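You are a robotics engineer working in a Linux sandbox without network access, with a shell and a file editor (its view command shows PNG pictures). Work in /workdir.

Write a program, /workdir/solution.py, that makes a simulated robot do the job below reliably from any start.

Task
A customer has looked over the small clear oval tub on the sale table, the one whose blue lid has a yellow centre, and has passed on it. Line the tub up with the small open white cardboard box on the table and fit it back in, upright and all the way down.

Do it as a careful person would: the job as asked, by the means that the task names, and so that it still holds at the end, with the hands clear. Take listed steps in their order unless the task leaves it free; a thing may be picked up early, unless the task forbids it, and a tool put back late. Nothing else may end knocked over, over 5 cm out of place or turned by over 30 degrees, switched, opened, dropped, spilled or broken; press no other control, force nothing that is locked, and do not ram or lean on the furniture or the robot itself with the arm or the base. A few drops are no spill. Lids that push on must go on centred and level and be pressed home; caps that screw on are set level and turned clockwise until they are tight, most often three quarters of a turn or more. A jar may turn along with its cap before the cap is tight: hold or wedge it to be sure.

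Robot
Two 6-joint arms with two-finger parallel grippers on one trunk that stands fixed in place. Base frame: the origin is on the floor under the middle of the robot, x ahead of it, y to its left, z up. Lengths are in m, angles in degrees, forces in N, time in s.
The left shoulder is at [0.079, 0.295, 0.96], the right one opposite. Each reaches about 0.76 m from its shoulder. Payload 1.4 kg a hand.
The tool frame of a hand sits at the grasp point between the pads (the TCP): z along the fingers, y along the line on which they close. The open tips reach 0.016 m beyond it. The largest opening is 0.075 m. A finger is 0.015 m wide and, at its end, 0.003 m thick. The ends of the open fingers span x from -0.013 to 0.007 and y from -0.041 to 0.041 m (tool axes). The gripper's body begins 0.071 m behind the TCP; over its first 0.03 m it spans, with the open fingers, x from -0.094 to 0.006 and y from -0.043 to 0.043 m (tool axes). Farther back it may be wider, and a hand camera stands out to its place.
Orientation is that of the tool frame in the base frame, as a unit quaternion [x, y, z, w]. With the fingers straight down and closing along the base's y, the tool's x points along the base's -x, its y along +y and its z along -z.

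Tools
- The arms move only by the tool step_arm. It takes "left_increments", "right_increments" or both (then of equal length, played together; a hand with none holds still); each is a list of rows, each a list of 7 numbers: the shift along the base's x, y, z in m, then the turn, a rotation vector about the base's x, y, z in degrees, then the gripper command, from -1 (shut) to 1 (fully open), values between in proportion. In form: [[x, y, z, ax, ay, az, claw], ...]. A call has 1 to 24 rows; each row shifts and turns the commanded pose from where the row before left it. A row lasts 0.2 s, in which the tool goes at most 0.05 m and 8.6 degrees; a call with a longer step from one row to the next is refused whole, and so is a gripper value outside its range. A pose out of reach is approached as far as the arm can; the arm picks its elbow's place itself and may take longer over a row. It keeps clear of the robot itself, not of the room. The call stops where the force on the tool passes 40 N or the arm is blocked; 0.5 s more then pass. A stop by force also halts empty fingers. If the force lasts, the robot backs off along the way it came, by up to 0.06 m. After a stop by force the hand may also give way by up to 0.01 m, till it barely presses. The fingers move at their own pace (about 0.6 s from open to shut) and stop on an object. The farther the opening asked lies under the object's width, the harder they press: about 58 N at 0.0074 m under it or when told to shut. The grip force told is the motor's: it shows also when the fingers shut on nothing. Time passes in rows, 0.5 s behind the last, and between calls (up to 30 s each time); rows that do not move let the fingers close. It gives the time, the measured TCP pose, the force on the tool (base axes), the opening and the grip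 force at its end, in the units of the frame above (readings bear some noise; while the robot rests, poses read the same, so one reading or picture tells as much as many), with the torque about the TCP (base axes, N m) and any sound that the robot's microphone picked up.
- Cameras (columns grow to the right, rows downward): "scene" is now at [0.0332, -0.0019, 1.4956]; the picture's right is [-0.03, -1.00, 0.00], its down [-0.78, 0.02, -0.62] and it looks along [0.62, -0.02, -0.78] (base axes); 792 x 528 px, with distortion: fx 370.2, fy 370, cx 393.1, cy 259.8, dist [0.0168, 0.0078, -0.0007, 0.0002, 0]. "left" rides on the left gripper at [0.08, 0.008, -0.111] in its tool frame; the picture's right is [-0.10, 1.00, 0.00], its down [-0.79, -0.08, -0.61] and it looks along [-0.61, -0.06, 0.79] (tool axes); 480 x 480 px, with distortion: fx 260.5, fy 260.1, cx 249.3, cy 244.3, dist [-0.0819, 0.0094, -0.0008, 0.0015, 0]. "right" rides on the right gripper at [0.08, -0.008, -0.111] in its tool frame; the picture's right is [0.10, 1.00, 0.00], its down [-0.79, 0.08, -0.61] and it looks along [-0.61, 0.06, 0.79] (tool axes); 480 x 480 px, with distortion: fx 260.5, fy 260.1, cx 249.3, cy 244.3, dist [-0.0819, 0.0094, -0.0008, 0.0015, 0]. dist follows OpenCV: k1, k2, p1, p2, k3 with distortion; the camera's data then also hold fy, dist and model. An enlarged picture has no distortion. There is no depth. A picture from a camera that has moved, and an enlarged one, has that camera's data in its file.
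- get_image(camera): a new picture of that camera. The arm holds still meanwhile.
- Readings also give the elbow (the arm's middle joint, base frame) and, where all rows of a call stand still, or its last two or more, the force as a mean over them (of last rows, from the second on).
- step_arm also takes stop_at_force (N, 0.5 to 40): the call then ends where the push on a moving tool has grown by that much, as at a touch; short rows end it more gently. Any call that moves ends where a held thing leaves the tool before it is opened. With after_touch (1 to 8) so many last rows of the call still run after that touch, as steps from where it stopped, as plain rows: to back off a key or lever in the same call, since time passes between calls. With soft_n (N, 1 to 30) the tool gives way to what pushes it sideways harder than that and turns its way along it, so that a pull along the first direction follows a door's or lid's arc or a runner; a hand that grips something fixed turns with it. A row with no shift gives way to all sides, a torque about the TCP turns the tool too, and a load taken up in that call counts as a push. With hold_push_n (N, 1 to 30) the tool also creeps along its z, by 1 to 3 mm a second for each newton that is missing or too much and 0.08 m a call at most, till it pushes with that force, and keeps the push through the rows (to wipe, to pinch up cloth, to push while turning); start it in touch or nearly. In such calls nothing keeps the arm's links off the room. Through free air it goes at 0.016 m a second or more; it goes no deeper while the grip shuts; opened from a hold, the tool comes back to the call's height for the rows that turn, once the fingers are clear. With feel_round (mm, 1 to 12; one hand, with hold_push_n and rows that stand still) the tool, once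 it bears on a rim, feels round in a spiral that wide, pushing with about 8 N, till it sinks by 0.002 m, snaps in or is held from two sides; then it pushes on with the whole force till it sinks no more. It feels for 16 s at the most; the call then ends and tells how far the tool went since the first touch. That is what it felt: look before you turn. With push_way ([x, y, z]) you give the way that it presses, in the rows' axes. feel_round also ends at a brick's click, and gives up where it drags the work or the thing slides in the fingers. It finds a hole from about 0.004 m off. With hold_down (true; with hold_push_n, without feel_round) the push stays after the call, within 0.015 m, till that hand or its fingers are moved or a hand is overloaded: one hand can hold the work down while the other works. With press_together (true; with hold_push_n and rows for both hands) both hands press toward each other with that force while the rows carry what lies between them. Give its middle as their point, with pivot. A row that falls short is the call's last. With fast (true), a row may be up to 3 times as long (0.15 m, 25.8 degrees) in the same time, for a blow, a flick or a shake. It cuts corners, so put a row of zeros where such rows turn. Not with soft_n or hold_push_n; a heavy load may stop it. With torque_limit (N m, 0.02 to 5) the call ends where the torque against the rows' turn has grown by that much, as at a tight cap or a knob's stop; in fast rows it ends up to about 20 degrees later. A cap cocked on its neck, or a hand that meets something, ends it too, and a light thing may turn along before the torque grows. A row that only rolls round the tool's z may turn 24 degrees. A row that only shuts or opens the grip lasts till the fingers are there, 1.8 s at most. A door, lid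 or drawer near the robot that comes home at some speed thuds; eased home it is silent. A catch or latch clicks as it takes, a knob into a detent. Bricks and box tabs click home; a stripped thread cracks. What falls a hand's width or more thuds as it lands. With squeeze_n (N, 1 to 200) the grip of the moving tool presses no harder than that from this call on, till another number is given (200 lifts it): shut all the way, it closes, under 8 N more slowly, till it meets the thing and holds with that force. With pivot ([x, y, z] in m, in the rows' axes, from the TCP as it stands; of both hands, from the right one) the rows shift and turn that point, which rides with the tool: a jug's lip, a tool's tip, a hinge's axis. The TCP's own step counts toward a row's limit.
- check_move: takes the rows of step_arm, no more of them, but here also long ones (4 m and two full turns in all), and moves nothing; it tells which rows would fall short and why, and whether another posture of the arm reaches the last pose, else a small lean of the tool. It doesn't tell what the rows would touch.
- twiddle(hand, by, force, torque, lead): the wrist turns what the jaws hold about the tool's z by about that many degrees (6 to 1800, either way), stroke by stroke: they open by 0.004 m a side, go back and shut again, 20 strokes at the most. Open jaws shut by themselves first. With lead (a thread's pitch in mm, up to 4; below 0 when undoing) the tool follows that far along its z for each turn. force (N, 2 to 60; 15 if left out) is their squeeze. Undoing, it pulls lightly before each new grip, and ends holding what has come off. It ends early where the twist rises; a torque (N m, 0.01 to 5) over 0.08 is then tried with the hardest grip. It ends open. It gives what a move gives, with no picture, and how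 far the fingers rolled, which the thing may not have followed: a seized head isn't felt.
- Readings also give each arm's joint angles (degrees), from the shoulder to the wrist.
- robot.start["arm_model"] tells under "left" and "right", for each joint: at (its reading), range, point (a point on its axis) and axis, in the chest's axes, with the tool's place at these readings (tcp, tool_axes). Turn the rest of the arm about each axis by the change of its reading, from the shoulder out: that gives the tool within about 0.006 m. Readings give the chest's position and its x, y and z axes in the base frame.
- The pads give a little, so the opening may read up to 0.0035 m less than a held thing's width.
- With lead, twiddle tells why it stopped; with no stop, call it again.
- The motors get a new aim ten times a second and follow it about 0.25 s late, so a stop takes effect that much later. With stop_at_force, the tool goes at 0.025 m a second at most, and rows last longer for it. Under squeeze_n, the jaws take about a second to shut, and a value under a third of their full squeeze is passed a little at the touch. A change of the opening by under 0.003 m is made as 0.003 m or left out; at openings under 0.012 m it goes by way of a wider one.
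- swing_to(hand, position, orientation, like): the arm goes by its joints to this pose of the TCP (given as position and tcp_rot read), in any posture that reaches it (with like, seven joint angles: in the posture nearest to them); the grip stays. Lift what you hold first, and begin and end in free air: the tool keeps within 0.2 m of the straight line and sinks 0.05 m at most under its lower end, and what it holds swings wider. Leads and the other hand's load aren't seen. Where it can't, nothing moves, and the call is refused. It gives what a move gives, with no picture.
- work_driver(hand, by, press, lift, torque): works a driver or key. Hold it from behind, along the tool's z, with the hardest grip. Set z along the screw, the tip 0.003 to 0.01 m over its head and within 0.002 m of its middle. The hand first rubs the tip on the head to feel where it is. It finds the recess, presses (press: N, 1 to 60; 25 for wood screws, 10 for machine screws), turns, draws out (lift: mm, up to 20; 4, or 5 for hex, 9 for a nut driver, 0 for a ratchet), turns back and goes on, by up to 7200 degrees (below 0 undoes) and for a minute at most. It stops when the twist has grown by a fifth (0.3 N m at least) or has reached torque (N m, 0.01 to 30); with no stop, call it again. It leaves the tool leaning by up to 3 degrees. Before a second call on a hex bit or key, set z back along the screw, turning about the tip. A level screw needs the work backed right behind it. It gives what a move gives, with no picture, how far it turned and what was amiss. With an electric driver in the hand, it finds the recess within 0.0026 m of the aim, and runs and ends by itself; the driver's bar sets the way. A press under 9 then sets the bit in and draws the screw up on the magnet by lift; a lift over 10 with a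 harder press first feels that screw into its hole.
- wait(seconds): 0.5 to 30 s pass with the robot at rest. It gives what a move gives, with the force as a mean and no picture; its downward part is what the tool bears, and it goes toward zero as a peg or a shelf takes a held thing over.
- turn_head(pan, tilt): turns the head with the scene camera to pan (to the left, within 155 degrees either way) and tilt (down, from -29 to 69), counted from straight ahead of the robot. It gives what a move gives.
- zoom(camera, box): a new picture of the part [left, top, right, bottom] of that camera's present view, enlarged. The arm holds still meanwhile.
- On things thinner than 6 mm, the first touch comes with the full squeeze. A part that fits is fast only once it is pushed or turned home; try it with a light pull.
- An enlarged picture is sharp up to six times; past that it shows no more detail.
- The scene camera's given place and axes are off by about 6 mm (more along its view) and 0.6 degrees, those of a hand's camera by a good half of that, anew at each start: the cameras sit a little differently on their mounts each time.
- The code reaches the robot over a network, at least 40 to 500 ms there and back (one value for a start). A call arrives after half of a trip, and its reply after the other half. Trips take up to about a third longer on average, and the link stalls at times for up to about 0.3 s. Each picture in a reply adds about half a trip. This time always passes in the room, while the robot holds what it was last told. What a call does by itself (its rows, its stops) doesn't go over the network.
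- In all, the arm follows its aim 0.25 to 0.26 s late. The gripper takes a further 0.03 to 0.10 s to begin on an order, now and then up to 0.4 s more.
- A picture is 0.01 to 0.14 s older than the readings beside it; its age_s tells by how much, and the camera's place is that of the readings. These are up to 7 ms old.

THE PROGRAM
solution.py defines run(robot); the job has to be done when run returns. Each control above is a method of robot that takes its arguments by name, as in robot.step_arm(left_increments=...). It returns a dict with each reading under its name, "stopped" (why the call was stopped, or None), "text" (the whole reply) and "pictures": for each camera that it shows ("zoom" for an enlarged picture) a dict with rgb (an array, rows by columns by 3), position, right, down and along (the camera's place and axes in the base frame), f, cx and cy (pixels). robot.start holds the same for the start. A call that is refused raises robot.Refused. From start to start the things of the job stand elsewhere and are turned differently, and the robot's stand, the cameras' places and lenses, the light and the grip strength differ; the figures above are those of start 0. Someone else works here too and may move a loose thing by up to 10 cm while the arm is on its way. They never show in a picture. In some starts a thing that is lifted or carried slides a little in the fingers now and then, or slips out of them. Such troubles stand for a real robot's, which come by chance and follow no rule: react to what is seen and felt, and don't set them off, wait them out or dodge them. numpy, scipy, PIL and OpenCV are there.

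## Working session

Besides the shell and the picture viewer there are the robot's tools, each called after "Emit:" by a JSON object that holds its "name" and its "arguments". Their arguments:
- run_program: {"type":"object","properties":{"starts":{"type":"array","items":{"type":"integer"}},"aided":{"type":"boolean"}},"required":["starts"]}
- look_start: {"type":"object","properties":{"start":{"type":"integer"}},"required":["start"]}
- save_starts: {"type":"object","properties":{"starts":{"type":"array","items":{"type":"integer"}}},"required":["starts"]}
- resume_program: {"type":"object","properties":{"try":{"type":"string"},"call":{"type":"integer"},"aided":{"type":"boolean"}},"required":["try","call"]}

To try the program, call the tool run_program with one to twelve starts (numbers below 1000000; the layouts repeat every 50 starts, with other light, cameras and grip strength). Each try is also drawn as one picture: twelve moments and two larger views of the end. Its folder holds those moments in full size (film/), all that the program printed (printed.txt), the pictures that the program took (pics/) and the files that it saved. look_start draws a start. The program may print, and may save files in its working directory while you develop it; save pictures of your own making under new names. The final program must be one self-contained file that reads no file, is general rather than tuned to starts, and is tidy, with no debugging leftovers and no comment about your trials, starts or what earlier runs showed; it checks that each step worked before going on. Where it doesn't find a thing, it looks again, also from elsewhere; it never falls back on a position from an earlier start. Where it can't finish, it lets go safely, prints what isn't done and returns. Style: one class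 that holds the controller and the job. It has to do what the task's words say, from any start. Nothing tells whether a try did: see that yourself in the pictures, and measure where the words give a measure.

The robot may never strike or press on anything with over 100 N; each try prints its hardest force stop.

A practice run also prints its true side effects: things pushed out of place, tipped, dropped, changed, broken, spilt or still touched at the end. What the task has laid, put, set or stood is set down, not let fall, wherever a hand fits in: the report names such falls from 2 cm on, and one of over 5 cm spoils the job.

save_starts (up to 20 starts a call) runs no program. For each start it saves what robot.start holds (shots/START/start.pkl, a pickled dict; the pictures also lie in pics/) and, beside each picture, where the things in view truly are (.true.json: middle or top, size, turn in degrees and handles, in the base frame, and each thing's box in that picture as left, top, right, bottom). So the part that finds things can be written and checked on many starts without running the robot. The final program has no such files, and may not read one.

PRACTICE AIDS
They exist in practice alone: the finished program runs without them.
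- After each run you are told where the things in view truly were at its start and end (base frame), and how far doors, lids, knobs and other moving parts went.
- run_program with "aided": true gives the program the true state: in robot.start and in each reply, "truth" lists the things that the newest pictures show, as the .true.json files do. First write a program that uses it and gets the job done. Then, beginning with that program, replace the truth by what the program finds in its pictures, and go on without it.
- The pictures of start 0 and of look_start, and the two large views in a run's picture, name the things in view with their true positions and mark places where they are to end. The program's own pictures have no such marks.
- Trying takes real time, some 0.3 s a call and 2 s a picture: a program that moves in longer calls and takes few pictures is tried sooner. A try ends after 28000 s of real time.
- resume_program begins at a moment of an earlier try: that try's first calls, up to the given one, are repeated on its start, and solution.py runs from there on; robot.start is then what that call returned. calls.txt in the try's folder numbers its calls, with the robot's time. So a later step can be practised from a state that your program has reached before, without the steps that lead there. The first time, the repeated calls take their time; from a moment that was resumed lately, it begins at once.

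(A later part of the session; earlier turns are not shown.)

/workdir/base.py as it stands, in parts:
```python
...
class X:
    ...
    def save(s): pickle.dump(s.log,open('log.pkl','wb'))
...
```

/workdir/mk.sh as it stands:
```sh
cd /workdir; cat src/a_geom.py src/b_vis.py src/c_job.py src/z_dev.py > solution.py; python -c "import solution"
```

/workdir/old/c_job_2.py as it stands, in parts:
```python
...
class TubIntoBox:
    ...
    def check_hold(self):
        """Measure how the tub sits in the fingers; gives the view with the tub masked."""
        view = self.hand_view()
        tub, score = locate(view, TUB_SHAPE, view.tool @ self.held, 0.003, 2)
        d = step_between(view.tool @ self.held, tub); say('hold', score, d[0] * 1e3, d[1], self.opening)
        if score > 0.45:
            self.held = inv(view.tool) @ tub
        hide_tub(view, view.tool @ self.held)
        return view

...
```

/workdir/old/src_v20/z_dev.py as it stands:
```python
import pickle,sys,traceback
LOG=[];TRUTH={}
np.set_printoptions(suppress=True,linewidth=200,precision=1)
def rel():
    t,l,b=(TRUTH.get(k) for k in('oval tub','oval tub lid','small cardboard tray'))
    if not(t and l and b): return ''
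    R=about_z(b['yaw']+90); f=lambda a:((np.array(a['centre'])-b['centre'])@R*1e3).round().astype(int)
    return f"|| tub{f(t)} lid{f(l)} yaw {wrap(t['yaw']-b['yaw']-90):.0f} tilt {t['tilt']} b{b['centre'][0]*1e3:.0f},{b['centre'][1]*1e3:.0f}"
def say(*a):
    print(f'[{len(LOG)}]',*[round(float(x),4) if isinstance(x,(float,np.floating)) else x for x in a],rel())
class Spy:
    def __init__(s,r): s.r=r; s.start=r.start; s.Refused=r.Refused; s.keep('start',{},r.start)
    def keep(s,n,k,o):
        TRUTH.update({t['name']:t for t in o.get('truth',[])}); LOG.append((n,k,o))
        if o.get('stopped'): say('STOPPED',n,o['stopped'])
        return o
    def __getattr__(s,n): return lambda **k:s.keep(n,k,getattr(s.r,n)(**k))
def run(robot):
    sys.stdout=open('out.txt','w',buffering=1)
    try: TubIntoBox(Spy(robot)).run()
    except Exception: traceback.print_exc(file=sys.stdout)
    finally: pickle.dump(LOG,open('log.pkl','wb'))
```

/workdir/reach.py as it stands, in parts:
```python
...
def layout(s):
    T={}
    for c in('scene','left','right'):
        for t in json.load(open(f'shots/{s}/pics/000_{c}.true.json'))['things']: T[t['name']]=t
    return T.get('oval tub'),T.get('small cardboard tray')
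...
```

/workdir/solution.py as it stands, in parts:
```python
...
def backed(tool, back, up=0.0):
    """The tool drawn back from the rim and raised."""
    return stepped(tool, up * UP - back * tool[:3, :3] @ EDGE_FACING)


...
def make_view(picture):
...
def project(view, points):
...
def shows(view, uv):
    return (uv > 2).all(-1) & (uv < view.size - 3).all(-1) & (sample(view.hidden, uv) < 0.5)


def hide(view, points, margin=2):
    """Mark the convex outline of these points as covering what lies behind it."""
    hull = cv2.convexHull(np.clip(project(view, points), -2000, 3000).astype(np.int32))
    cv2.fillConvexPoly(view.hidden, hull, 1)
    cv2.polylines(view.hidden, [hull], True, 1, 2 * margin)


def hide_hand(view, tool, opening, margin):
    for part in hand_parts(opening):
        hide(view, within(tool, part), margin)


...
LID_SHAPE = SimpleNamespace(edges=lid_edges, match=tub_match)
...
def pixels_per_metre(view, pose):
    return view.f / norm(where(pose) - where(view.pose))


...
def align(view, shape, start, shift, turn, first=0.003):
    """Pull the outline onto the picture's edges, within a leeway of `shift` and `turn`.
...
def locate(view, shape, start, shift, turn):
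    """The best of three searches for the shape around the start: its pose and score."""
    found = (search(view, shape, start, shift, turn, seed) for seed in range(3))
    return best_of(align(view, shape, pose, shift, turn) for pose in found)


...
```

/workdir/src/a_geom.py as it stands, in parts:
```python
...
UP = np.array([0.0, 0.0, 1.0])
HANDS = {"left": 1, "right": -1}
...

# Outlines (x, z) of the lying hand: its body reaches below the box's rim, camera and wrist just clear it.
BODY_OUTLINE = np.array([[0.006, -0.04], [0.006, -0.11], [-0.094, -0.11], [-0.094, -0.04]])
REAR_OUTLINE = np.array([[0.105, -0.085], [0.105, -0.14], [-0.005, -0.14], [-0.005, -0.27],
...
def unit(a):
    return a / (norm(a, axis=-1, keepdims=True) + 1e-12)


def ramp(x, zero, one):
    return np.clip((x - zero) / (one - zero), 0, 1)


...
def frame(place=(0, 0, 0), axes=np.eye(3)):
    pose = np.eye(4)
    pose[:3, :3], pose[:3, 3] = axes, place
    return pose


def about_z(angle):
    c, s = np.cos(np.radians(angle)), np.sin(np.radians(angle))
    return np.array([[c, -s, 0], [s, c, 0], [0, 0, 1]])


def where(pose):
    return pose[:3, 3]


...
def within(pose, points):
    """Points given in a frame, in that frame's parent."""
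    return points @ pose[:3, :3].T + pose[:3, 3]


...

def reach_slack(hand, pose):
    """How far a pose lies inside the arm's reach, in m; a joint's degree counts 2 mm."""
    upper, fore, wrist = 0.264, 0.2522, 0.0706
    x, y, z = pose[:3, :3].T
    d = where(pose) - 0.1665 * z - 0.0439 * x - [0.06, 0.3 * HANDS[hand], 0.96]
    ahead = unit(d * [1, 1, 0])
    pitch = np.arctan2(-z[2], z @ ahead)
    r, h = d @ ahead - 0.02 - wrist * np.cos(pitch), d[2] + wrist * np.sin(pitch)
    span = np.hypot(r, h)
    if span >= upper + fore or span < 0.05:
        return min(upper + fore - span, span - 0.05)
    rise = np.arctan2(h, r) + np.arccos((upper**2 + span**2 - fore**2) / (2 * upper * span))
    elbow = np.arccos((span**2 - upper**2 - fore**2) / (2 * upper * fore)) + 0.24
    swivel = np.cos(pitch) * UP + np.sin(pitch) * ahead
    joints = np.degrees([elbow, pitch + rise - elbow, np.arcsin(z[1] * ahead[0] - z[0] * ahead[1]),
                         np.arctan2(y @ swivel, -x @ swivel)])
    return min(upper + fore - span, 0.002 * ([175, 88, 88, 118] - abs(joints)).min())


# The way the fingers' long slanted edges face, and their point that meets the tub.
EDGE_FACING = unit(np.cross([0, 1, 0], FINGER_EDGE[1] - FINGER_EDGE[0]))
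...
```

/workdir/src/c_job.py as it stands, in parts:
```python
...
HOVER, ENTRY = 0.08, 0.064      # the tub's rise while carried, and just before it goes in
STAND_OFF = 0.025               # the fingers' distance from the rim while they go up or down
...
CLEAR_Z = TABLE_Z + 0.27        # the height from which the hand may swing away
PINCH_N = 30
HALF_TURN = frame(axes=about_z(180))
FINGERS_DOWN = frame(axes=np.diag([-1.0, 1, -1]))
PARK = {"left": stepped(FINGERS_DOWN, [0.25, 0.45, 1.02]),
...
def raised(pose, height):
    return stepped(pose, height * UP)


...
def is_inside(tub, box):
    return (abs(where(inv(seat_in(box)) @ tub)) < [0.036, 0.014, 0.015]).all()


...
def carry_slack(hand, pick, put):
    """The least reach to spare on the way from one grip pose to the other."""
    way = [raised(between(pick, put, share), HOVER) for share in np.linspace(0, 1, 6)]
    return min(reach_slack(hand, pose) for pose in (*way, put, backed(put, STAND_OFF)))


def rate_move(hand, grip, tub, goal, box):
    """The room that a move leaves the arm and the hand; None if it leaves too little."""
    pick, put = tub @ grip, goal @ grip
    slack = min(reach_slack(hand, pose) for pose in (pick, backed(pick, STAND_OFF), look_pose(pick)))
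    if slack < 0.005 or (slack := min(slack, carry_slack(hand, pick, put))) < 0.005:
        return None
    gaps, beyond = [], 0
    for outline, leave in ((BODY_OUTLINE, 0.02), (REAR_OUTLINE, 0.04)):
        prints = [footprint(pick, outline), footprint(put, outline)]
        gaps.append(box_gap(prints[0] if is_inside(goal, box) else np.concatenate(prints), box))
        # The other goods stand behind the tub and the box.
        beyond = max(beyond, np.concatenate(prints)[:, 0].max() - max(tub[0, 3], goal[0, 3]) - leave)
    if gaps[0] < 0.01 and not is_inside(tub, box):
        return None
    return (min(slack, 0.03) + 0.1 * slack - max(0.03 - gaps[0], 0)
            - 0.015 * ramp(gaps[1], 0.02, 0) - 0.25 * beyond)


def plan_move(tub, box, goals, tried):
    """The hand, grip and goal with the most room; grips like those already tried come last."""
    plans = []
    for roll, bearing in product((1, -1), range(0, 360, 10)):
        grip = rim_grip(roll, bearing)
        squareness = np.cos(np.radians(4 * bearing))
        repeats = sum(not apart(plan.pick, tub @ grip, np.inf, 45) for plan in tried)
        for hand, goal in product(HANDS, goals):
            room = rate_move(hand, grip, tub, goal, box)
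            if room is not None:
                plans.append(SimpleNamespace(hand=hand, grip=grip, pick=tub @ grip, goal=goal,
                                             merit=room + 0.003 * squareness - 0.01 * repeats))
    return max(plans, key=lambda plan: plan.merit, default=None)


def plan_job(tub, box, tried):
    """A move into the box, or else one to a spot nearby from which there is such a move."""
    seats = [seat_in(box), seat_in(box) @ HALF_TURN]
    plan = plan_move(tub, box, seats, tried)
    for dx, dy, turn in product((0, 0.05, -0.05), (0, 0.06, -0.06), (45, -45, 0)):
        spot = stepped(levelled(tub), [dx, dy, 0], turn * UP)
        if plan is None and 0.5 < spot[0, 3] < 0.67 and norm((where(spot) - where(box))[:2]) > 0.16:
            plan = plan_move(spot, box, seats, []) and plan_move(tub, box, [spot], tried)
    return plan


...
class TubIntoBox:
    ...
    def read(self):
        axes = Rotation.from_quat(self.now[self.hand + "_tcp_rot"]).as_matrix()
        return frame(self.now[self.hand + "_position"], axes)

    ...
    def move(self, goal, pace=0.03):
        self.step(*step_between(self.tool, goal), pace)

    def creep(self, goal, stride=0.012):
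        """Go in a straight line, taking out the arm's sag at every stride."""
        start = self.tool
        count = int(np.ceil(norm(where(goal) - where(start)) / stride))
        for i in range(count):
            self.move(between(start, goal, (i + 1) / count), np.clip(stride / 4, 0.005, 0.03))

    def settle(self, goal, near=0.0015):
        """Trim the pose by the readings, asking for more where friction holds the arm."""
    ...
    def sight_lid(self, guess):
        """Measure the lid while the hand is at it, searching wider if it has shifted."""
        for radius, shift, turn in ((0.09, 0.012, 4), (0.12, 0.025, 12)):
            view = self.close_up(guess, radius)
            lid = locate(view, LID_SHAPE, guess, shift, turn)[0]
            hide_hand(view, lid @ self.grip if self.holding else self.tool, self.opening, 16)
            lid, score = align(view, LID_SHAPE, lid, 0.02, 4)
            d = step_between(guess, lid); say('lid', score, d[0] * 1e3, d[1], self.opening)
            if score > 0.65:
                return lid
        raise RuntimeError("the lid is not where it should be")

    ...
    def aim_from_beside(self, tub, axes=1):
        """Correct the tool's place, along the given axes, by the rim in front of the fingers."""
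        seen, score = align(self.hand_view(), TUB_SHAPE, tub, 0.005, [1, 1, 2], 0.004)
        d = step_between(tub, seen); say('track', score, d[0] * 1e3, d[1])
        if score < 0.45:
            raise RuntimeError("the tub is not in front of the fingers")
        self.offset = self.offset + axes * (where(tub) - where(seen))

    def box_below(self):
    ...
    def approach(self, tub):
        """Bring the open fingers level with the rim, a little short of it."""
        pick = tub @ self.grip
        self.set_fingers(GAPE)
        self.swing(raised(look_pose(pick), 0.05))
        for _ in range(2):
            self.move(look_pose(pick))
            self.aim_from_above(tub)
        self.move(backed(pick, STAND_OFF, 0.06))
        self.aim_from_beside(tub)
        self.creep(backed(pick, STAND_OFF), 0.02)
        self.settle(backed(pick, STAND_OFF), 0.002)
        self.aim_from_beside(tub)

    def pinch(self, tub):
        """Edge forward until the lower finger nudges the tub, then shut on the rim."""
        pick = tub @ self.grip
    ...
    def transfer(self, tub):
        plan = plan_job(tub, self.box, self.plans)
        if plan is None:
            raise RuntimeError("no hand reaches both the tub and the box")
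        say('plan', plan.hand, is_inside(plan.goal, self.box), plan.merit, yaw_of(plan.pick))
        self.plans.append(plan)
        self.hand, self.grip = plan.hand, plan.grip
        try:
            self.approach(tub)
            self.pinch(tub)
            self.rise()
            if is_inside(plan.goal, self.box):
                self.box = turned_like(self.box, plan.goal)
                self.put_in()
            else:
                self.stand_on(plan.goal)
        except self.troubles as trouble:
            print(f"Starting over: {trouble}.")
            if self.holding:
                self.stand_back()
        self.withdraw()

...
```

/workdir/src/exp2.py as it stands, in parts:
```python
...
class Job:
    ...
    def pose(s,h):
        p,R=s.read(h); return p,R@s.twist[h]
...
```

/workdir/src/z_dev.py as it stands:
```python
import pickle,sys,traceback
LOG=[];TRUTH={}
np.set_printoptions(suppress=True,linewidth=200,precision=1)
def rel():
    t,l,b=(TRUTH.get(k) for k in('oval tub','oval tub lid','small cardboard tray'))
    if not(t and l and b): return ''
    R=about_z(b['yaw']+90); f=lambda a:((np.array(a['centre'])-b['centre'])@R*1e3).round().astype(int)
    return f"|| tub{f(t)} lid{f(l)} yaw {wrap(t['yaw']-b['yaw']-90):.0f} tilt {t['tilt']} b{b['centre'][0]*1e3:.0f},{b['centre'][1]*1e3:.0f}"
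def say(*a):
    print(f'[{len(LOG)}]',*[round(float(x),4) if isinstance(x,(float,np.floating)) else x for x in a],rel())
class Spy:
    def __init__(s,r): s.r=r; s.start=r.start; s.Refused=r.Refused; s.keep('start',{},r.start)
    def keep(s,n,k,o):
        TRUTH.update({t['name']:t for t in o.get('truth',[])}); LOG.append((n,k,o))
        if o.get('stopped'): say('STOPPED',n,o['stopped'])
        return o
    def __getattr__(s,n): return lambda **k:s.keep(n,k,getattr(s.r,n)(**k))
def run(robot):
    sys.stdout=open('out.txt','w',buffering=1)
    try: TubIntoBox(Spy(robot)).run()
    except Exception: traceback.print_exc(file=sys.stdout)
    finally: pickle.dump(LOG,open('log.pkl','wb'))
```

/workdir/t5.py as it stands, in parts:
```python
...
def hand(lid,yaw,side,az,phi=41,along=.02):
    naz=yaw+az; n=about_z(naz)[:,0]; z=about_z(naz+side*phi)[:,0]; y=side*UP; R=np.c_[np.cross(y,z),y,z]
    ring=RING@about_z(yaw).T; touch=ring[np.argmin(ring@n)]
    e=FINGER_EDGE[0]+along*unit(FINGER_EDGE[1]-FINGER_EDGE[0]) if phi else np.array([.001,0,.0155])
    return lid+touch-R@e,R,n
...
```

View /workdir/v/elbow.png

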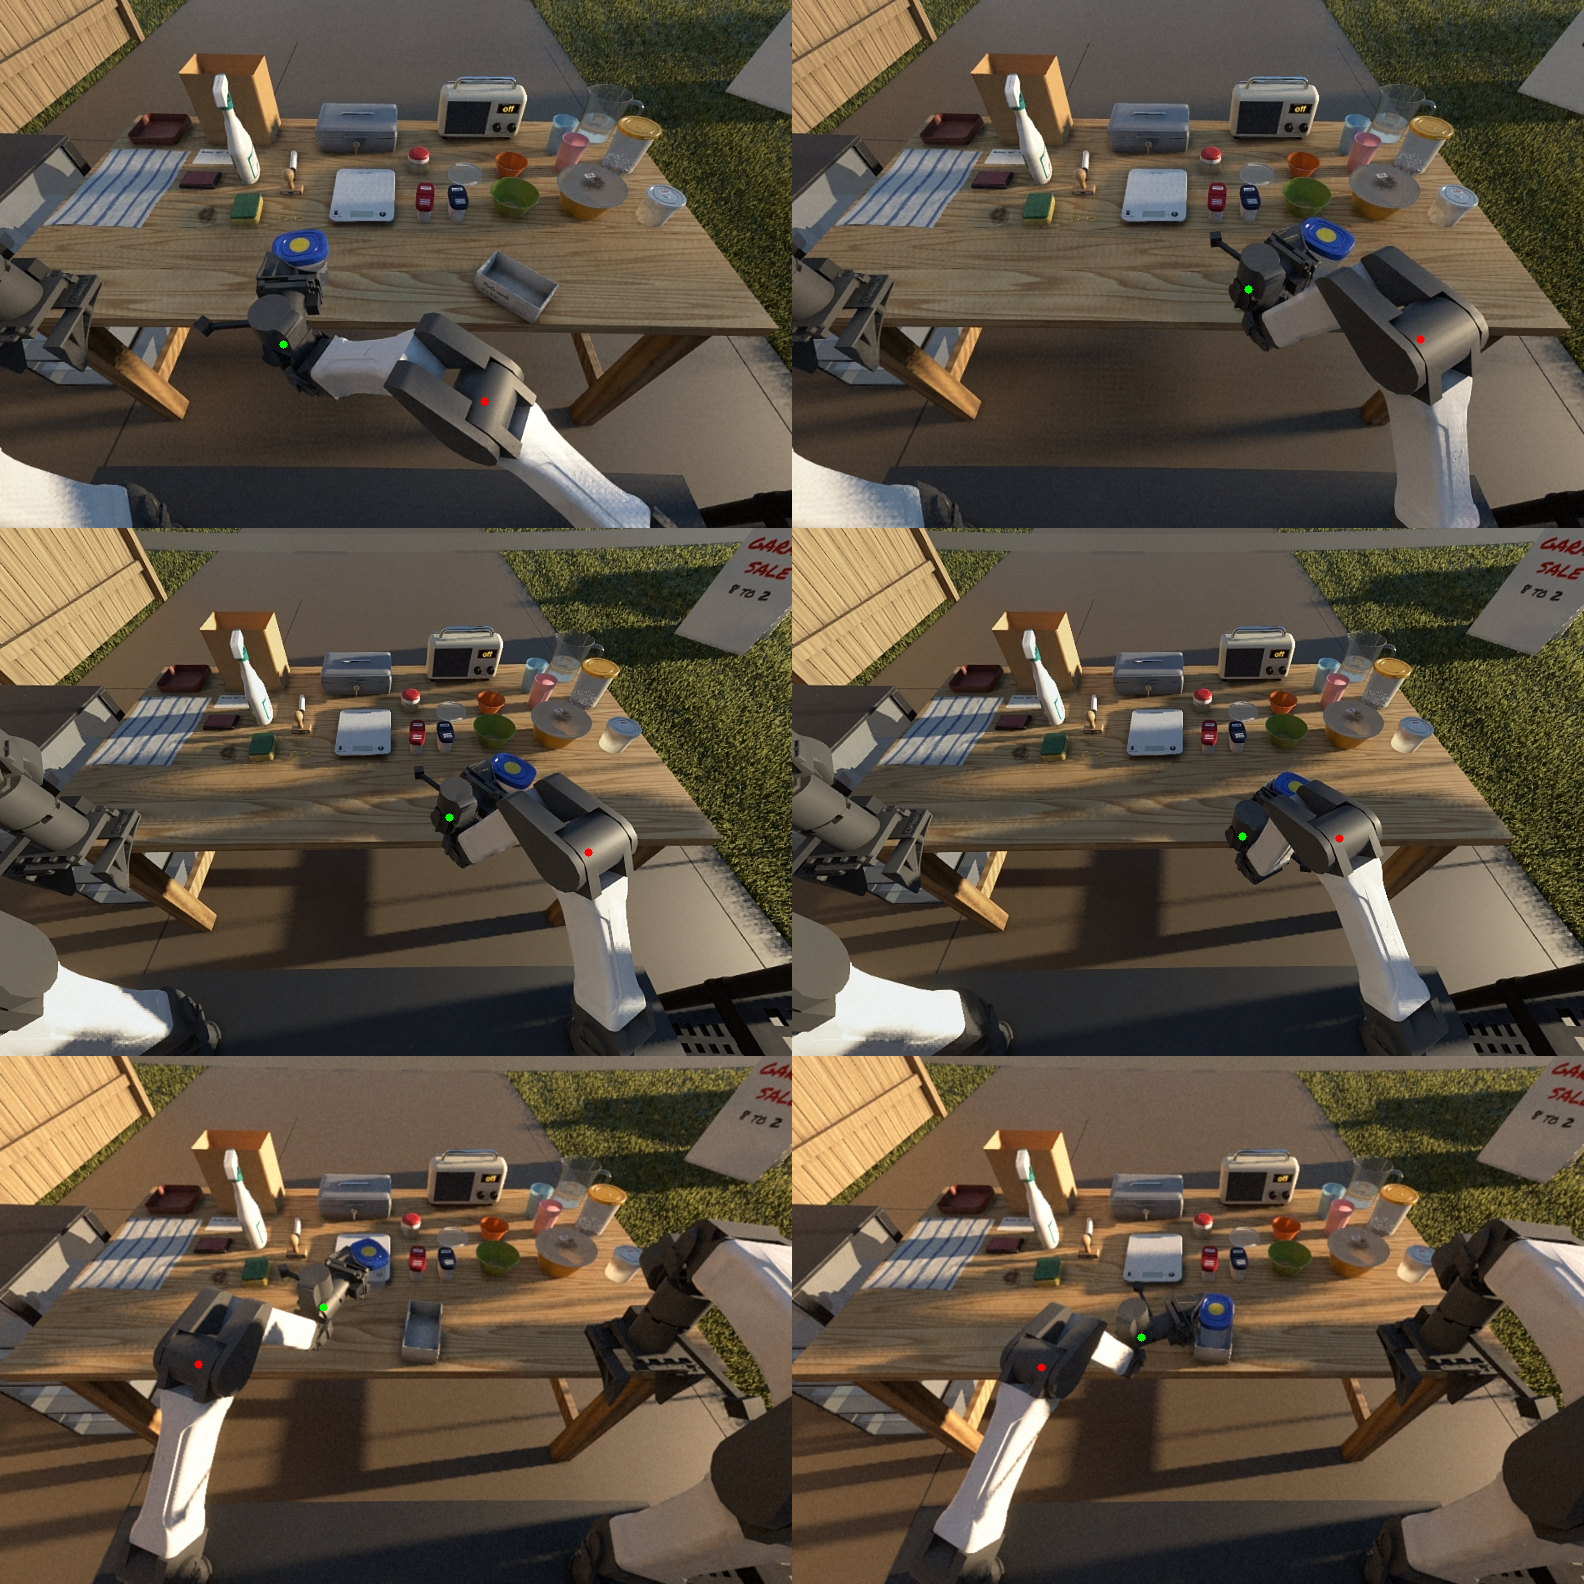

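```bash
cd /workdir && cp -r src old/src_v21 && python - <<'EOF'
def edit(p,pairs):
    s=open(p).read()
    for a,b in pairs:
        assert s.count(a)==1,a; s=s.replace(a,b)
    open(p,'w').write(s)
s=open('src/a_geom.py').read()
i=s.index('def reach_slack'); j=s.index("# The way the fingers' long")
s=s[:i]+'''def posture(hand, pose):
    """How far a tool pose lies inside the arm's reach (in m; a joint's degree counts 2 mm),
    and the forearm's frame: at the elbow, with x along the forearm and z on its outer side."""
    upper, fore, wrist = 0.264, 0.2522, 0.0706
    x, y, z = pose[:3, :3].T
    base = np.array([0.06, 0.3 * HANDS[hand], 0.96])
    d = where(pose) - 0.1665 * z - 0.0439 * x - base
    ahead = unit(d * [1, 1, 0])
    pitch = np.arctan2(-z[2], z @ ahead)
    r, h = d @ ahead - 0.02 - wrist * np.cos(pitch), d[2] + wrist * np.sin(pitch)
    slack = upper + fore - np.hypot(r, h)
    span = np.clip(np.hypot(r, h), 0.05, upper + fore - 1e-6)
    rise = np.arctan2(h, r) + np.arccos((upper**2 + span**2 - fore**2) / (2 * upper * span))
    elbow = np.arccos((span**2 - upper**2 - fore**2) / (2 * upper * fore)) + 0.24
    swivel, upper_way, fore_way, outer = (np.cos(slope) * ahead + np.sin(slope) * UP for slope in (
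        np.pi / 2 - pitch, rise, rise - elbow, rise - elbow + np.pi / 2))
    joints = np.degrees([elbow, pitch + rise - elbow, np.arcsin(z[1] * ahead[0] - z[0] * ahead[1]),
                         np.arctan2(y @ swivel, -x @ swivel)])
    return SimpleNamespace(
        slack=min(slack, 0.002 * ([175, 88, 88, 118] - abs(joints)).min()),
        forearm=frame(base + 0.02 * ahead + upper * upper_way, np.c_[fore_way, np.cross(outer, fore_way), outer]))


'''+s[j:]
open('src/a_geom.py','w').write(s)
s=open('src/c_job.py').read(); import re
s=s.replace('reach_slack(hand, pose)','posture(hand, pose).slack'); open('src/c_job.py','w').write(s)
EOF
grep -n reach_slack src/[abc]_*.py; sh mk.sh
cat > t40.py <<'EOF'
from solution import *
import pickle,sys
from PIL import Image
P=eval(sys.argv[1]); W=float(sys.argv[2])
F=np.array([[x,y,z] for x,z in P for y in(-W,W)])
ims=[]
for d,pick in(('024_start47',(0,6)),('024_start97',(2,-1)),('024_start41',(0,-1))):
    L=[o for n,k,o in pickle.load(open(f'runs/{d}/log.pkl','rb')) if 'rec' in o]
    for i in pick:
        o=L[i]; r=o['rec']; v=make_view(o['pictures']['scene']); im=cv2.resize(o['pictures']['scene']['rgb'],None,fx=2,fy=2,interpolation=cv2.INTER_CUBIC).copy()
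        fa=posture(r['hand'],r['read']).forearm; print((where(fa)-r['now'][r['hand']+'_elbow'])*1e3,(where(r['tool'])-where(r['read']))*1e3)
        uv=project(v,within(fa,F))*2
        for k,c in((0,(255,0,0)),(1,(0,255,0))): cv2.polylines(im,[uv[k::2].astype(np.int32)],True,c,1)
        cx,cy=np.clip(uv.mean(0).astype(int),250,[1584-250,1056-250]); ims.append(im[cy-250:cy+250,cx-250:cx+250])
Image.fromarray(np.vstack([np.hstack(ims[i:i+3]) for i in(0,3)])).save('v/elbow.png')
EOF
python t40.py "[(-.03,-.02),(-.025,.025),(.04,.085),(.09,.085),(.09,.035),(.025,-.025)]" .048
```

```text
[ 0.4  1.5 -3.1] [-5.2 -0.9 -0.3]
[ 1.2  0.2 -0.7] [-6.4  0.2  0.1]
[ 2.4  1.2 -1.5] [ 2.5  8.7 -0.3]
[ 0.3  0.8 -0.9] [-0.2  3.9  1.7]
[ 1.   0.  -1.7] [ 15.4  10.1 -22. ]
[ 0.9  0.2 -1.7] [ 16.2   8.9 -22.7]
```

View /workdir/v/elbow.png

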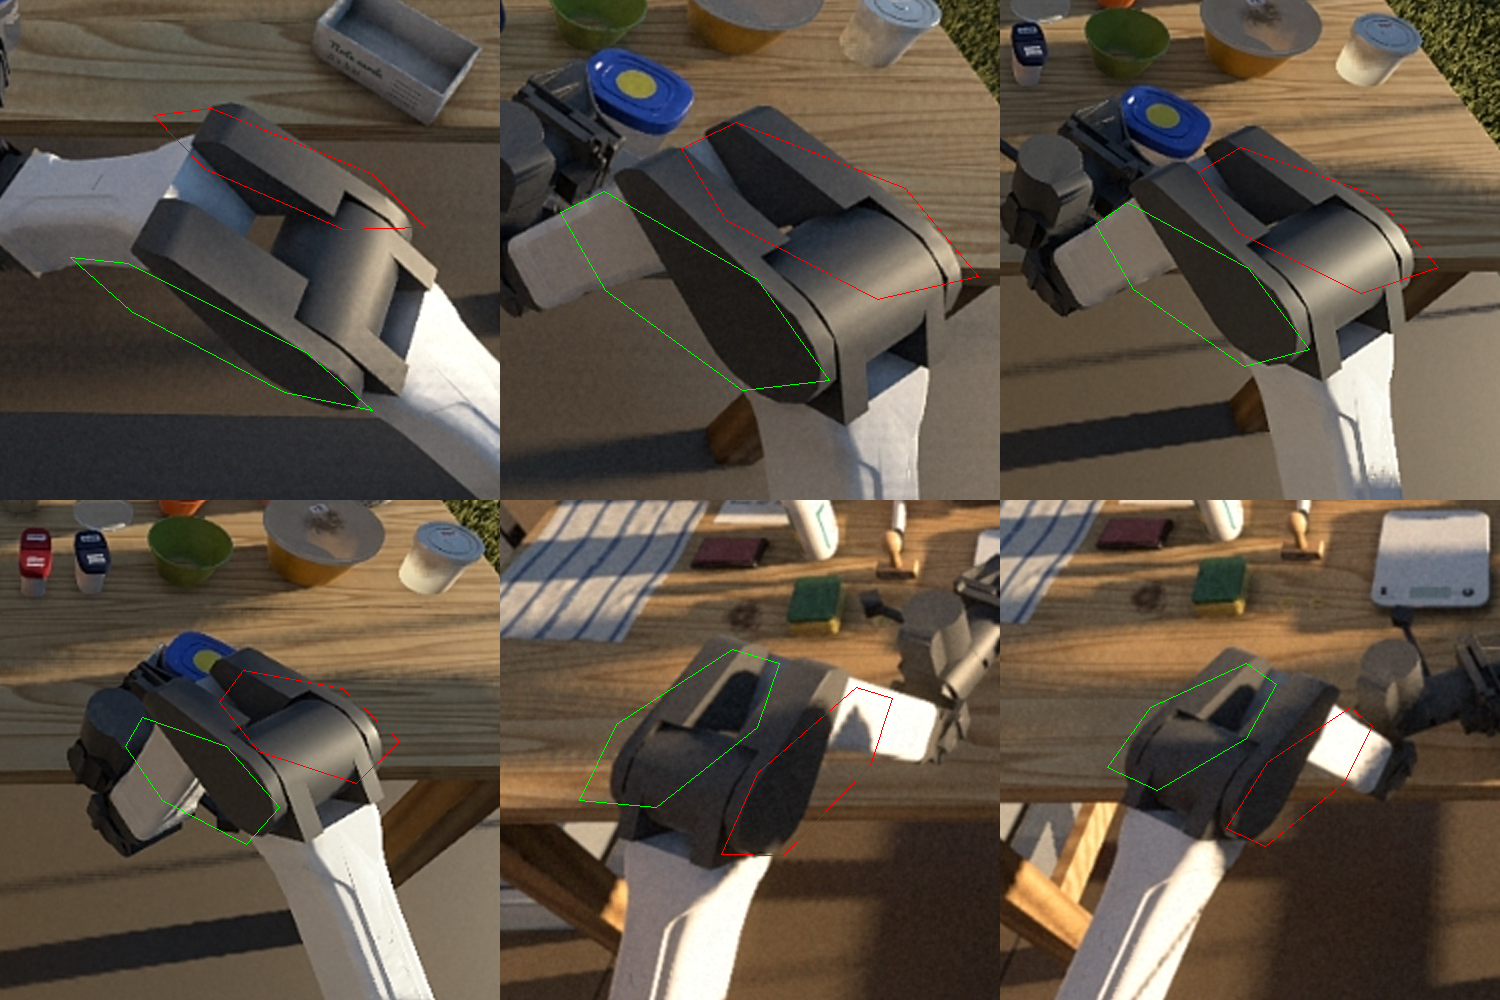

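```bash
cd /workdir && python t40.py "[(-.028,-.018),(-.028,.018),(.03,.092),(.05,.094),(.062,.075),(.03,-.015),(0,-.033)]" .039 >/dev/null
```

```text
(no output)
```

View /workdir/v/elbow.png

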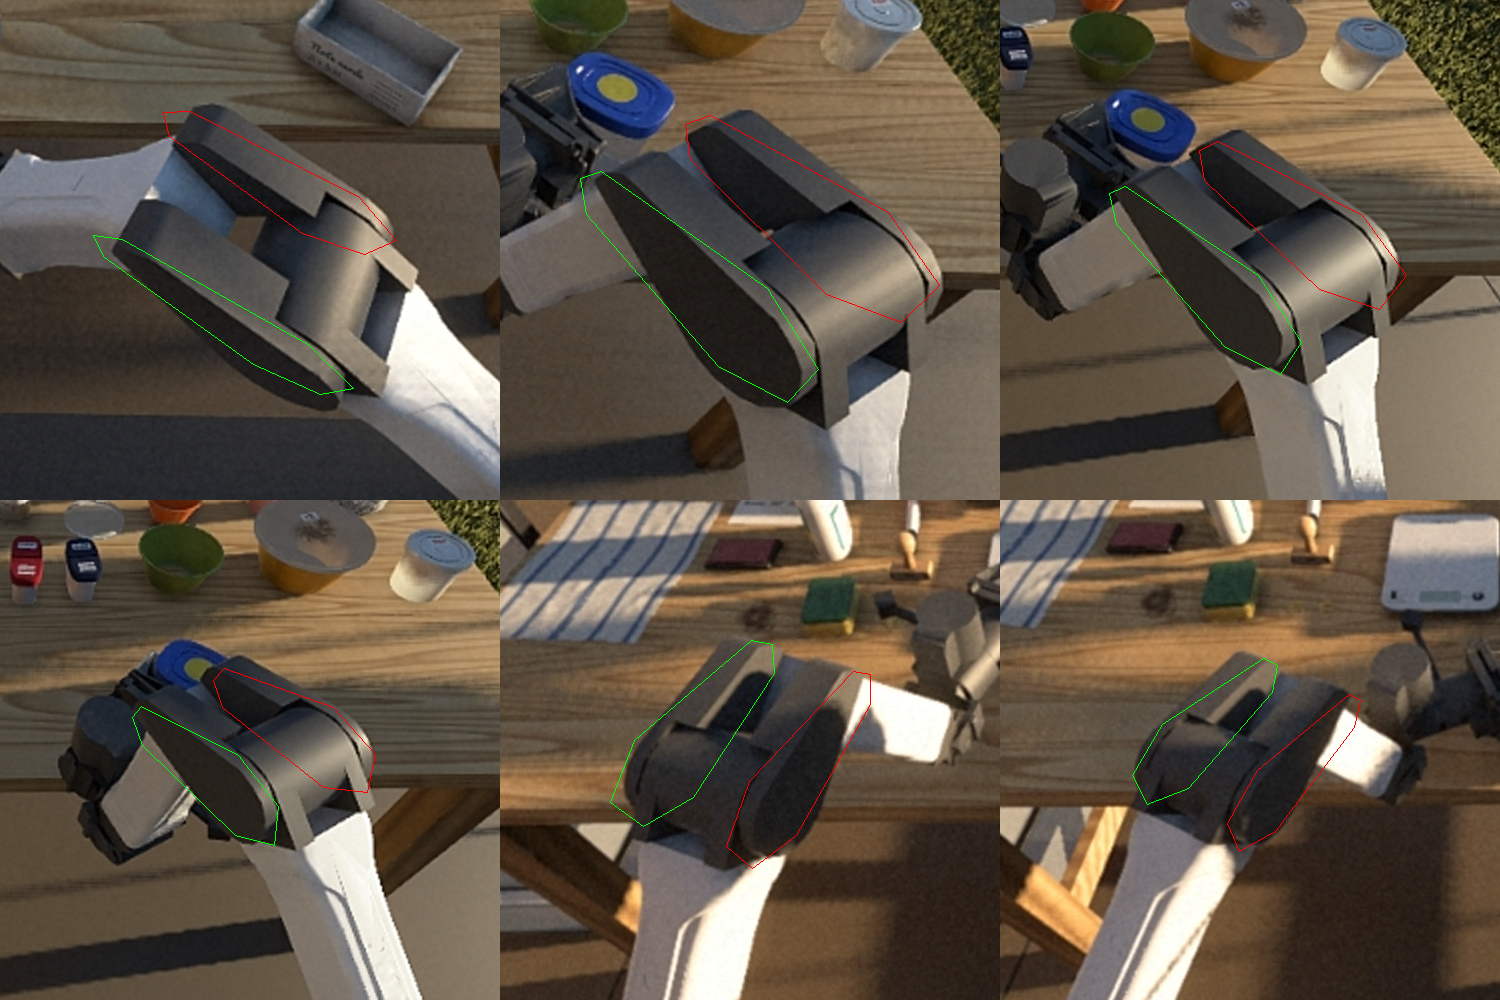

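Emit:
{"name": "save_starts", "arguments": {"starts": [30,31,32,33,34,35,36,37,38,39,40,41,42,43,44,45,46,47,48,49]}}

```text
shots/30: start.pkl, pics/000_scene.true.json, pics/000_right.true.json, pics/000_left.true.json
shots/31: start.pkl, pics/000_scene.true.json, pics/000_right.true.json, pics/000_left.true.json
shots/32: start.pkl, pics/000_scene.true.json, pics/000_right.true.json, pics/000_left.true.json
shots/33: start.pkl, pics/000_scene.true.json, pics/000_right.true.json, pics/000_left.true.json
shots/34: start.pkl, pics/000_scene.true.json, pics/000_right.true.json, pics/000_left.true.json
shots/35: start.pkl, pics/000_scene.true.json, pics/000_right.true.json, pics/000_left.true.json
shots/36: start.pkl, pics/000_scene.true.json, pics/000_right.true.json, pics/000_left.true.json
shots/37: start.pkl, pics/000_scene.true.json, pics/000_right.true.json, pics/000_left.true.json
shots/38: start.pkl, pics/000_scene.true.json, pics/000_right.true.json, pics/000_left.true.json
shots/39: start.pkl, pics/000_scene.true.json, pics/000_right.true.json, pics/000_left.true.json
shots/40: start.pkl, pics/000_scene.true.json, pics/000_right.true.json, pics/000_left.true.json
shots/41: start.pkl, pics/000_scene.true.json, pics/000_right.true.json, pics/000_left.true.json
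shots/42: start.pkl, pics/000_scene.true.json, pics/000_right.true.json, pics/000_left.true.json
shots/43: start.pkl, pics/000_scene.true.json, pics/000_right.true.json, pics/000_left.true.json
shots/44: start.pkl, pics/000_scene.true.json, pics/000_right.true.json, pics/000_left.true.json
shots/45: start.pkl, pics/000_scene.true.json, pics/000_right.true.json, pics/000_left.true.json
shots/46: start.pkl, pics/000_scene.true.json, pics/000_right.true.json, pics/000_left.true.json
shots/47: start.pkl, pics/000_scene.true.json, pics/000_right.true.json, pics/000_left.true.json
shots/48: start.pkl, pics/000_scene.true.json, pics/000_right.true.json, pics/000_left.true.json
shots/49: start.pkl, pics/000_scene.true.json, pics/000_right.true.json, pics/000_left.true.json
```

```bash
cd /workdir && python - <<'EOF'
def edit(p,pairs):
    s=open(p).read()
    for a,b in pairs:
        assert s.count(a)==1,a; s=s.replace(a,b)
    open(p,'w').write(s)
edit('src/a_geom.py',[('''
# Outlines (x, z) of the lying hand''','''
# The fork beyond the elbow, in the forearm's frame; it can come between the head and the tub.
FORK = np.array([[x, y, z] for x, z in ((-0.033, -0.02), (-0.03, 0.022), (0.028, 0.095), (0.05, 0.095),
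                                        (0.062, 0.075), (0.03, -0.02)) for y in (-0.045, 0.045)])

# Outlines (x, z) of the lying hand''')])
edit('src/c_job.py',[
('''def rate_move(hand, grip, tub, goal, box):
    """The room that a move leaves the arm and the hand; None if it leaves too little."""
''','''def sight_gap(scene, hand, grip, tub):
    """How far beside the elbow's fork the scene camera sees the middle of the gripped lid."""
    fork = project(scene, within(posture(hand, tub @ grip).forearm, FORK)).astype(np.float32)
    inside = cv2.pointPolygonTest(cv2.convexHull(fork), project(scene, where(tub)).tolist(), True)
    return -inside / pixels_per_metre(scene, tub)


def rate_move(scene, hand, grip, tub, goal, box):
    """The room that a move leaves the arm, the hand and the view; None if it leaves too little."""
'''),
('''    if gaps[0] < 0.01 and not is_inside(tub, box):
        return None
''','''    sight = min(sight_gap(scene, hand, grip, pose) for pose in (tub, goal))
    if sight < SIGHT_MIN or gaps[0] < 0.01 and not is_inside(tub, box):
        return None
'''),
('''0.015 * ramp(gaps[1], 0.02, 0) - 0.25 * beyond)''','''0.015 * ramp(gaps[1], 0.02, 0) - 0.25 * beyond - 0.02 * ramp(sight, 0.05, 0))'''),
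('def plan_move(tub, box, goals, tried):','def plan_move(scene, tub, box, goals, tried):'),
('room = rate_move(hand,','room = rate_move(scene, hand,'),
('def plan_job(tub, box, tried):','def plan_job(scene, tub, box, tried):'),
('plan = plan_move(tub, box, seats, tried)','plan = plan_move(scene, tub, box, seats, tried)'),
('plan = plan_move(spot, box, seats, []) and plan_move(tub, box, [spot], tried)','plan = plan_move(scene, spot, box, seats, []) and plan_move(scene, tub, box, [spot], tried)'),
('plan = plan_job(tub, self.box, self.plans)','plan = plan_job(self.scene, tub, self.box, self.plans)'),
('PINCH_N = 30\n','PINCH_N = 30\nSIGHT_MIN = -1\n'),
('''            lid = locate(view, LID_SHAPE, guess, shift, turn)[0]
''','''            hide(view, within(posture(self.hand, self.read).forearm, FORK))
            lid = locate(view, LID_SHAPE, guess, shift, turn)[0]
'''),
])
EOF
sh mk.sh; cat reach.py | head -20
cat > t41.py <<'EOF'
import solution as S
from solution import *
from reach import layout
import pickle,time
L=pickle.load(open('runs/024_start47/log.pkl','rb')); scene=make_view([o for n,k,o in L if n=='get_image'][0]['pictures']['scene'])
for s in range(50):
    t,b=layout(s)
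    if not(t and b): print(s,'?',end=' | '); continue
    tub=frame([*t['centre'][:2],.896],about_z(t['yaw'])); box=frame(b['centre'],about_z(b['yaw']+90)); t0=time.time()
    p=plan_job(scene,tub,box,[]); dt=time.time()-t0
    print(s,p.hand[0],[round(1e3*x) for x in (p.merit,*(sight_gap(scene,p.hand,p.grip,q) for q in(tub,raised(p.goal,ENTRY),p.goal)))],end=' | ')
EOF
python t41.py
```

```text
import numpy as np, json, pickle
from kin import *
def aik(side,p,R):
    """analytic; returns q(deg) and stretch slack (m)"""
    sg=1 if side=='left' else -1
    z=R[:,2]; w=p-0.1665*z-0.0439*R[:,0]     # point on joint-5 axis
    d=w-np.array([.06,.3*sg,.96]); psi=np.arctan2(d[1],d[0])
    e=np.array([np.cos(psi),np.sin(psi),0]); n=np.array([-e[1],e[0],0])
    out=np.arcsin(np.clip(z@n,-1,1)); pitch=np.arctan2(-z[2],z@e)   # down from horizontal
    r=np.hypot(d[0],d[1])-.02-.0706*np.cos(pitch); h=d[2]+.0706*np.sin(pitch)
    L1,L2=.264,np.hypot(.06,.245); D=np.hypot(r,h)
    slack=L1+L2-D
    if slack<0: return None,slack
    el=np.arctan2(h,r)+np.arccos((L1*L1+D*D-L2*L2)/(2*L1*D))
    bend=np.pi-np.arccos((L1*L1+L2*L2-D*D)/(2*L1*L2))
    q2=90-np.degrees(el); q3=np.degrees(bend+np.arctan2(.06,.245)); q4=90+np.degrees(pitch)-q2-q3
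    ax5=np.cos(pitch)*np.array([0,0,1.])+np.sin(pitch)*e
    q6=np.degrees(np.arctan2(R[:,1]@ax5,-R[:,0]@ax5))
    return np.array([-sg*np.degrees(psi),q2,q3,q4,90+sg*np.degrees(out),q6]),slack
def slack(side,p,R):
0 l [36, 246, 289, 258] | 1 r [17, 292, 258, 214] | 2 l [22, 128, 292, 264] | 3 r [26, 243, 286, 262] | 4 l [33, 278, 241, 211] | 5 l [34, 261, 310, 279] | 6 l [19, 270, 229, 176] | 7 r [23, 299, 171, 118] | 8 r [31, 247, 294, 267] | 9 l [32, 259, 281, 237] | 10 r [22, 245, 148, 96] | 11 l [31, 108, 312, 280] | 12 r [34, 210, 132, 92] | 13 r [29, 243, 295, 272] | 14 l [34, 269, 243, 204] | 15 l [25, 256, 343, 320] | 16 l [30, 255, 313, 288] | 17 r [28, 211, 280, 250] | 18 ? | 19 l [30, 274, 345, 319] | 20 r [34, 292, 131, 88] | 21 r [24, 251, 237, 196] | 22 l [36, 287, 280, 254] | 23 r [36, 262, 207, 181] | 24 r [32, 118, 124, 80] | 25 r [34, 307, 305, 281] | 26 l [35, 241, 224, 187] | 27 l [36, 215, 296, 257] | 28 r [22, 268, 287, 264] | 29 r [34, 287, 201, 178] | 30 r [34, 256, 301, 271] | 31 l [35, 138, 334, 308] | 32 l [35, 264, 309, 284] | 33 r [35, 288, 167, 132] | 34 r [24, 158, 186, 135] | 35 r [28, 263, 297, 268] | 36 l [32, 247, 341, 319] | 37 r [35, 210, 161, 137] | 38 r [29, 296, 86, 48] | 39 r [33, 221, 292, 257] | 40 l [24, 262, 288, 263] | 41 l [36, 201, 279, 247] | 42 l [15, 247, 284, 247] | 43 l [26, 80, 255, 219] | 44 r [33, 215, 190, 142] | 45 r [37, 269, 163, 135] | 46 ? | 47 r [-7, 203, 44, -6] | 48 r [35, 253, 297, 273] | 49 r [37, 296, 186, 150] | 
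```

```bash
cd /workdir && python - <<'EOF'
def edit(p,pairs):
    s=open(p).read()
    for a,b in pairs:
        assert s.count(a)==1,a; s=s.replace(a,b)
    open(p,'w').write(s)
edit('src/c_job.py',[
('PINCH_N = 30\nSIGHT_MIN = -1\n','PINCH_N = 30\n'),
('if sight < SIGHT_MIN or gaps[0] < 0.01 and not is_inside(tub, box):','if sight < -0.012 or (gaps[0] < 0.01 and not is_inside(tub, box)):'),
('''        """Correct the tool's place, along the given axes, by the rim in front of the fingers."""
''','''        """Correct the tool's place along the given axes by the rim; tells whether the rim shows."""
'''),
('''        if score < 0.45:
            raise RuntimeError("the tub is not in front of the fingers")
        self.offset = self.offset + axes * (where(tub) - where(seen))
''','''        if score > 0.45:
            self.offset = self.offset + axes * (where(tub) - where(seen))
        return score > 0.45
'''),
('''        self.move(backed(pick, STAND_OFF, 0.06))
        self.aim_from_beside(tub)
        self.creep(backed(pick, STAND_OFF), 0.02)
        self.settle(backed(pick, STAND_OFF), 0.002)
        self.aim_from_beside(tub)
''','''        self.move(backed(pick, STAND_OFF, 0.06))
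        if not self.aim_from_beside(tub):
            raise RuntimeError("the tub is not below the fingers")
        self.creep(backed(pick, STAND_OFF), 0.02)
        self.settle(backed(pick, STAND_OFF), 0.002)
        if not self.aim_from_beside(tub):
            raise RuntimeError("the tub is not in front of the fingers")
'''),
])
EOF
sh mk.sh
cat > t42.py <<'EOF'
from solution import *
import pickle
for d in('024_start47','024_start97'):
    L=pickle.load(open(f'runs/{d}/log.pkl','rb'))
    for i,(n,k,o) in enumerate(L):
        if 'rec' in o and o['rec']['lid'][1,3]<-.2 and o['rec']['lid'][2,3]<.975:
            r=o['rec']; z=L[i+1][2]; T={t['name']:t for t in z['truth']+o['truth']}; out=[]
            for m in(0,1):
                v=make_view(z['pictures']['zoom'])
                if m: hide(v,within(posture(r['hand'],r['read']).forearm,FORK))
                lid=locate(v,LID_SHAPE,r['lid'],.012,4)[0]; hide_hand(v,lid@inv(r['lid'])@r['tool'],.0155,16); lid,sc=align(v,LID_SHAPE,lid,.02,4)
                t=T.get('oval tub lid'); out+=[round(float(sc),2),((where(lid)-t['centre'])*1e3).round().astype(int) if t else None]
            print(d[4:],round(r['lid'][2,3]*1e3),*out)
EOF
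python t42.py | awk 'NR%2==0 || 1' | tail -34
```

```text
start47 968 1.0 [-11   1   2] 1.0 [-10   1   1]
start47 968 1.0 [-11   1   2] 1.0 [-10   1   1]
start47 948 0.71 [-10   0   1] 1.0 [-10   0   1]
start47 925 0.59 [-5 -2 -3] 0.96 [-10   0   2]
start47 970 1.0 [-10   1   1] 1.0 [-10   0   1]
start47 969 1.0 [-11   1   2] 1.0 [-10   1   2]
start47 945 0.89 [-11   1   2] 1.0 [-11   1   2]
start47 926 0.83 [-11   1   2] 1.0 [-12   1   4]
start47 910 0.71 [-13   2   4] 1.0 [-13   2   5]
start47 904 0.67 [-13   2   4] 0.98 [-15   3   7]
start97 966 0.99 [0 6 1] 0.98 [1 6 0]
start97 965 0.99 [1 6 1] 0.99 [1 6 0]
start97 944 0.73 [1 6 0] 1.0 [1 6 1]
start97 925 0.63 [ 2  5 -1] 0.98 [2 5 0]
start97 965 1.0 [0 6 1] 1.0 [0 6 1]
start97 967 1.0 [0 7 1] 1.0 [0 7 1]
start97 946 0.87 [0 6 1] 1.0 [0 6 1]
start97 926 0.82 [0 7 2] 0.99 [-1  7  2]
start97 912 0.68 [-1  7  3] 0.97 [-1  6  2]
start97 903 0.6 [-3  8  5] 0.9 [-3  8  5]
start97 964 1.0 [0 7 1] 1.0 [0 7 1]
start97 965 1.0 [0 6 2] 1.0 [0 6 2]
start97 943 0.74 [0 6 2] 1.0 [0 6 2]
start97 924 0.64 [ 2  5 -2] 0.99 [ 2  5 -1]
start97 964 1.0 [1 6 1] 1.0 [1 7 1]
start97 967 1.0 [1 6 1] 1.0 [1 6 1]
start97 946 0.94 [1 7 1] 1.0 [1 7 2]
start97 929 0.84 [0 7 2] 1.0 [-1  7  2]
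start97 909 0.72 [-1  6  3] 0.98 [-1  6  3]
start97 903 0.64 [-3  7  4] 0.92 [-3  7  5]
```

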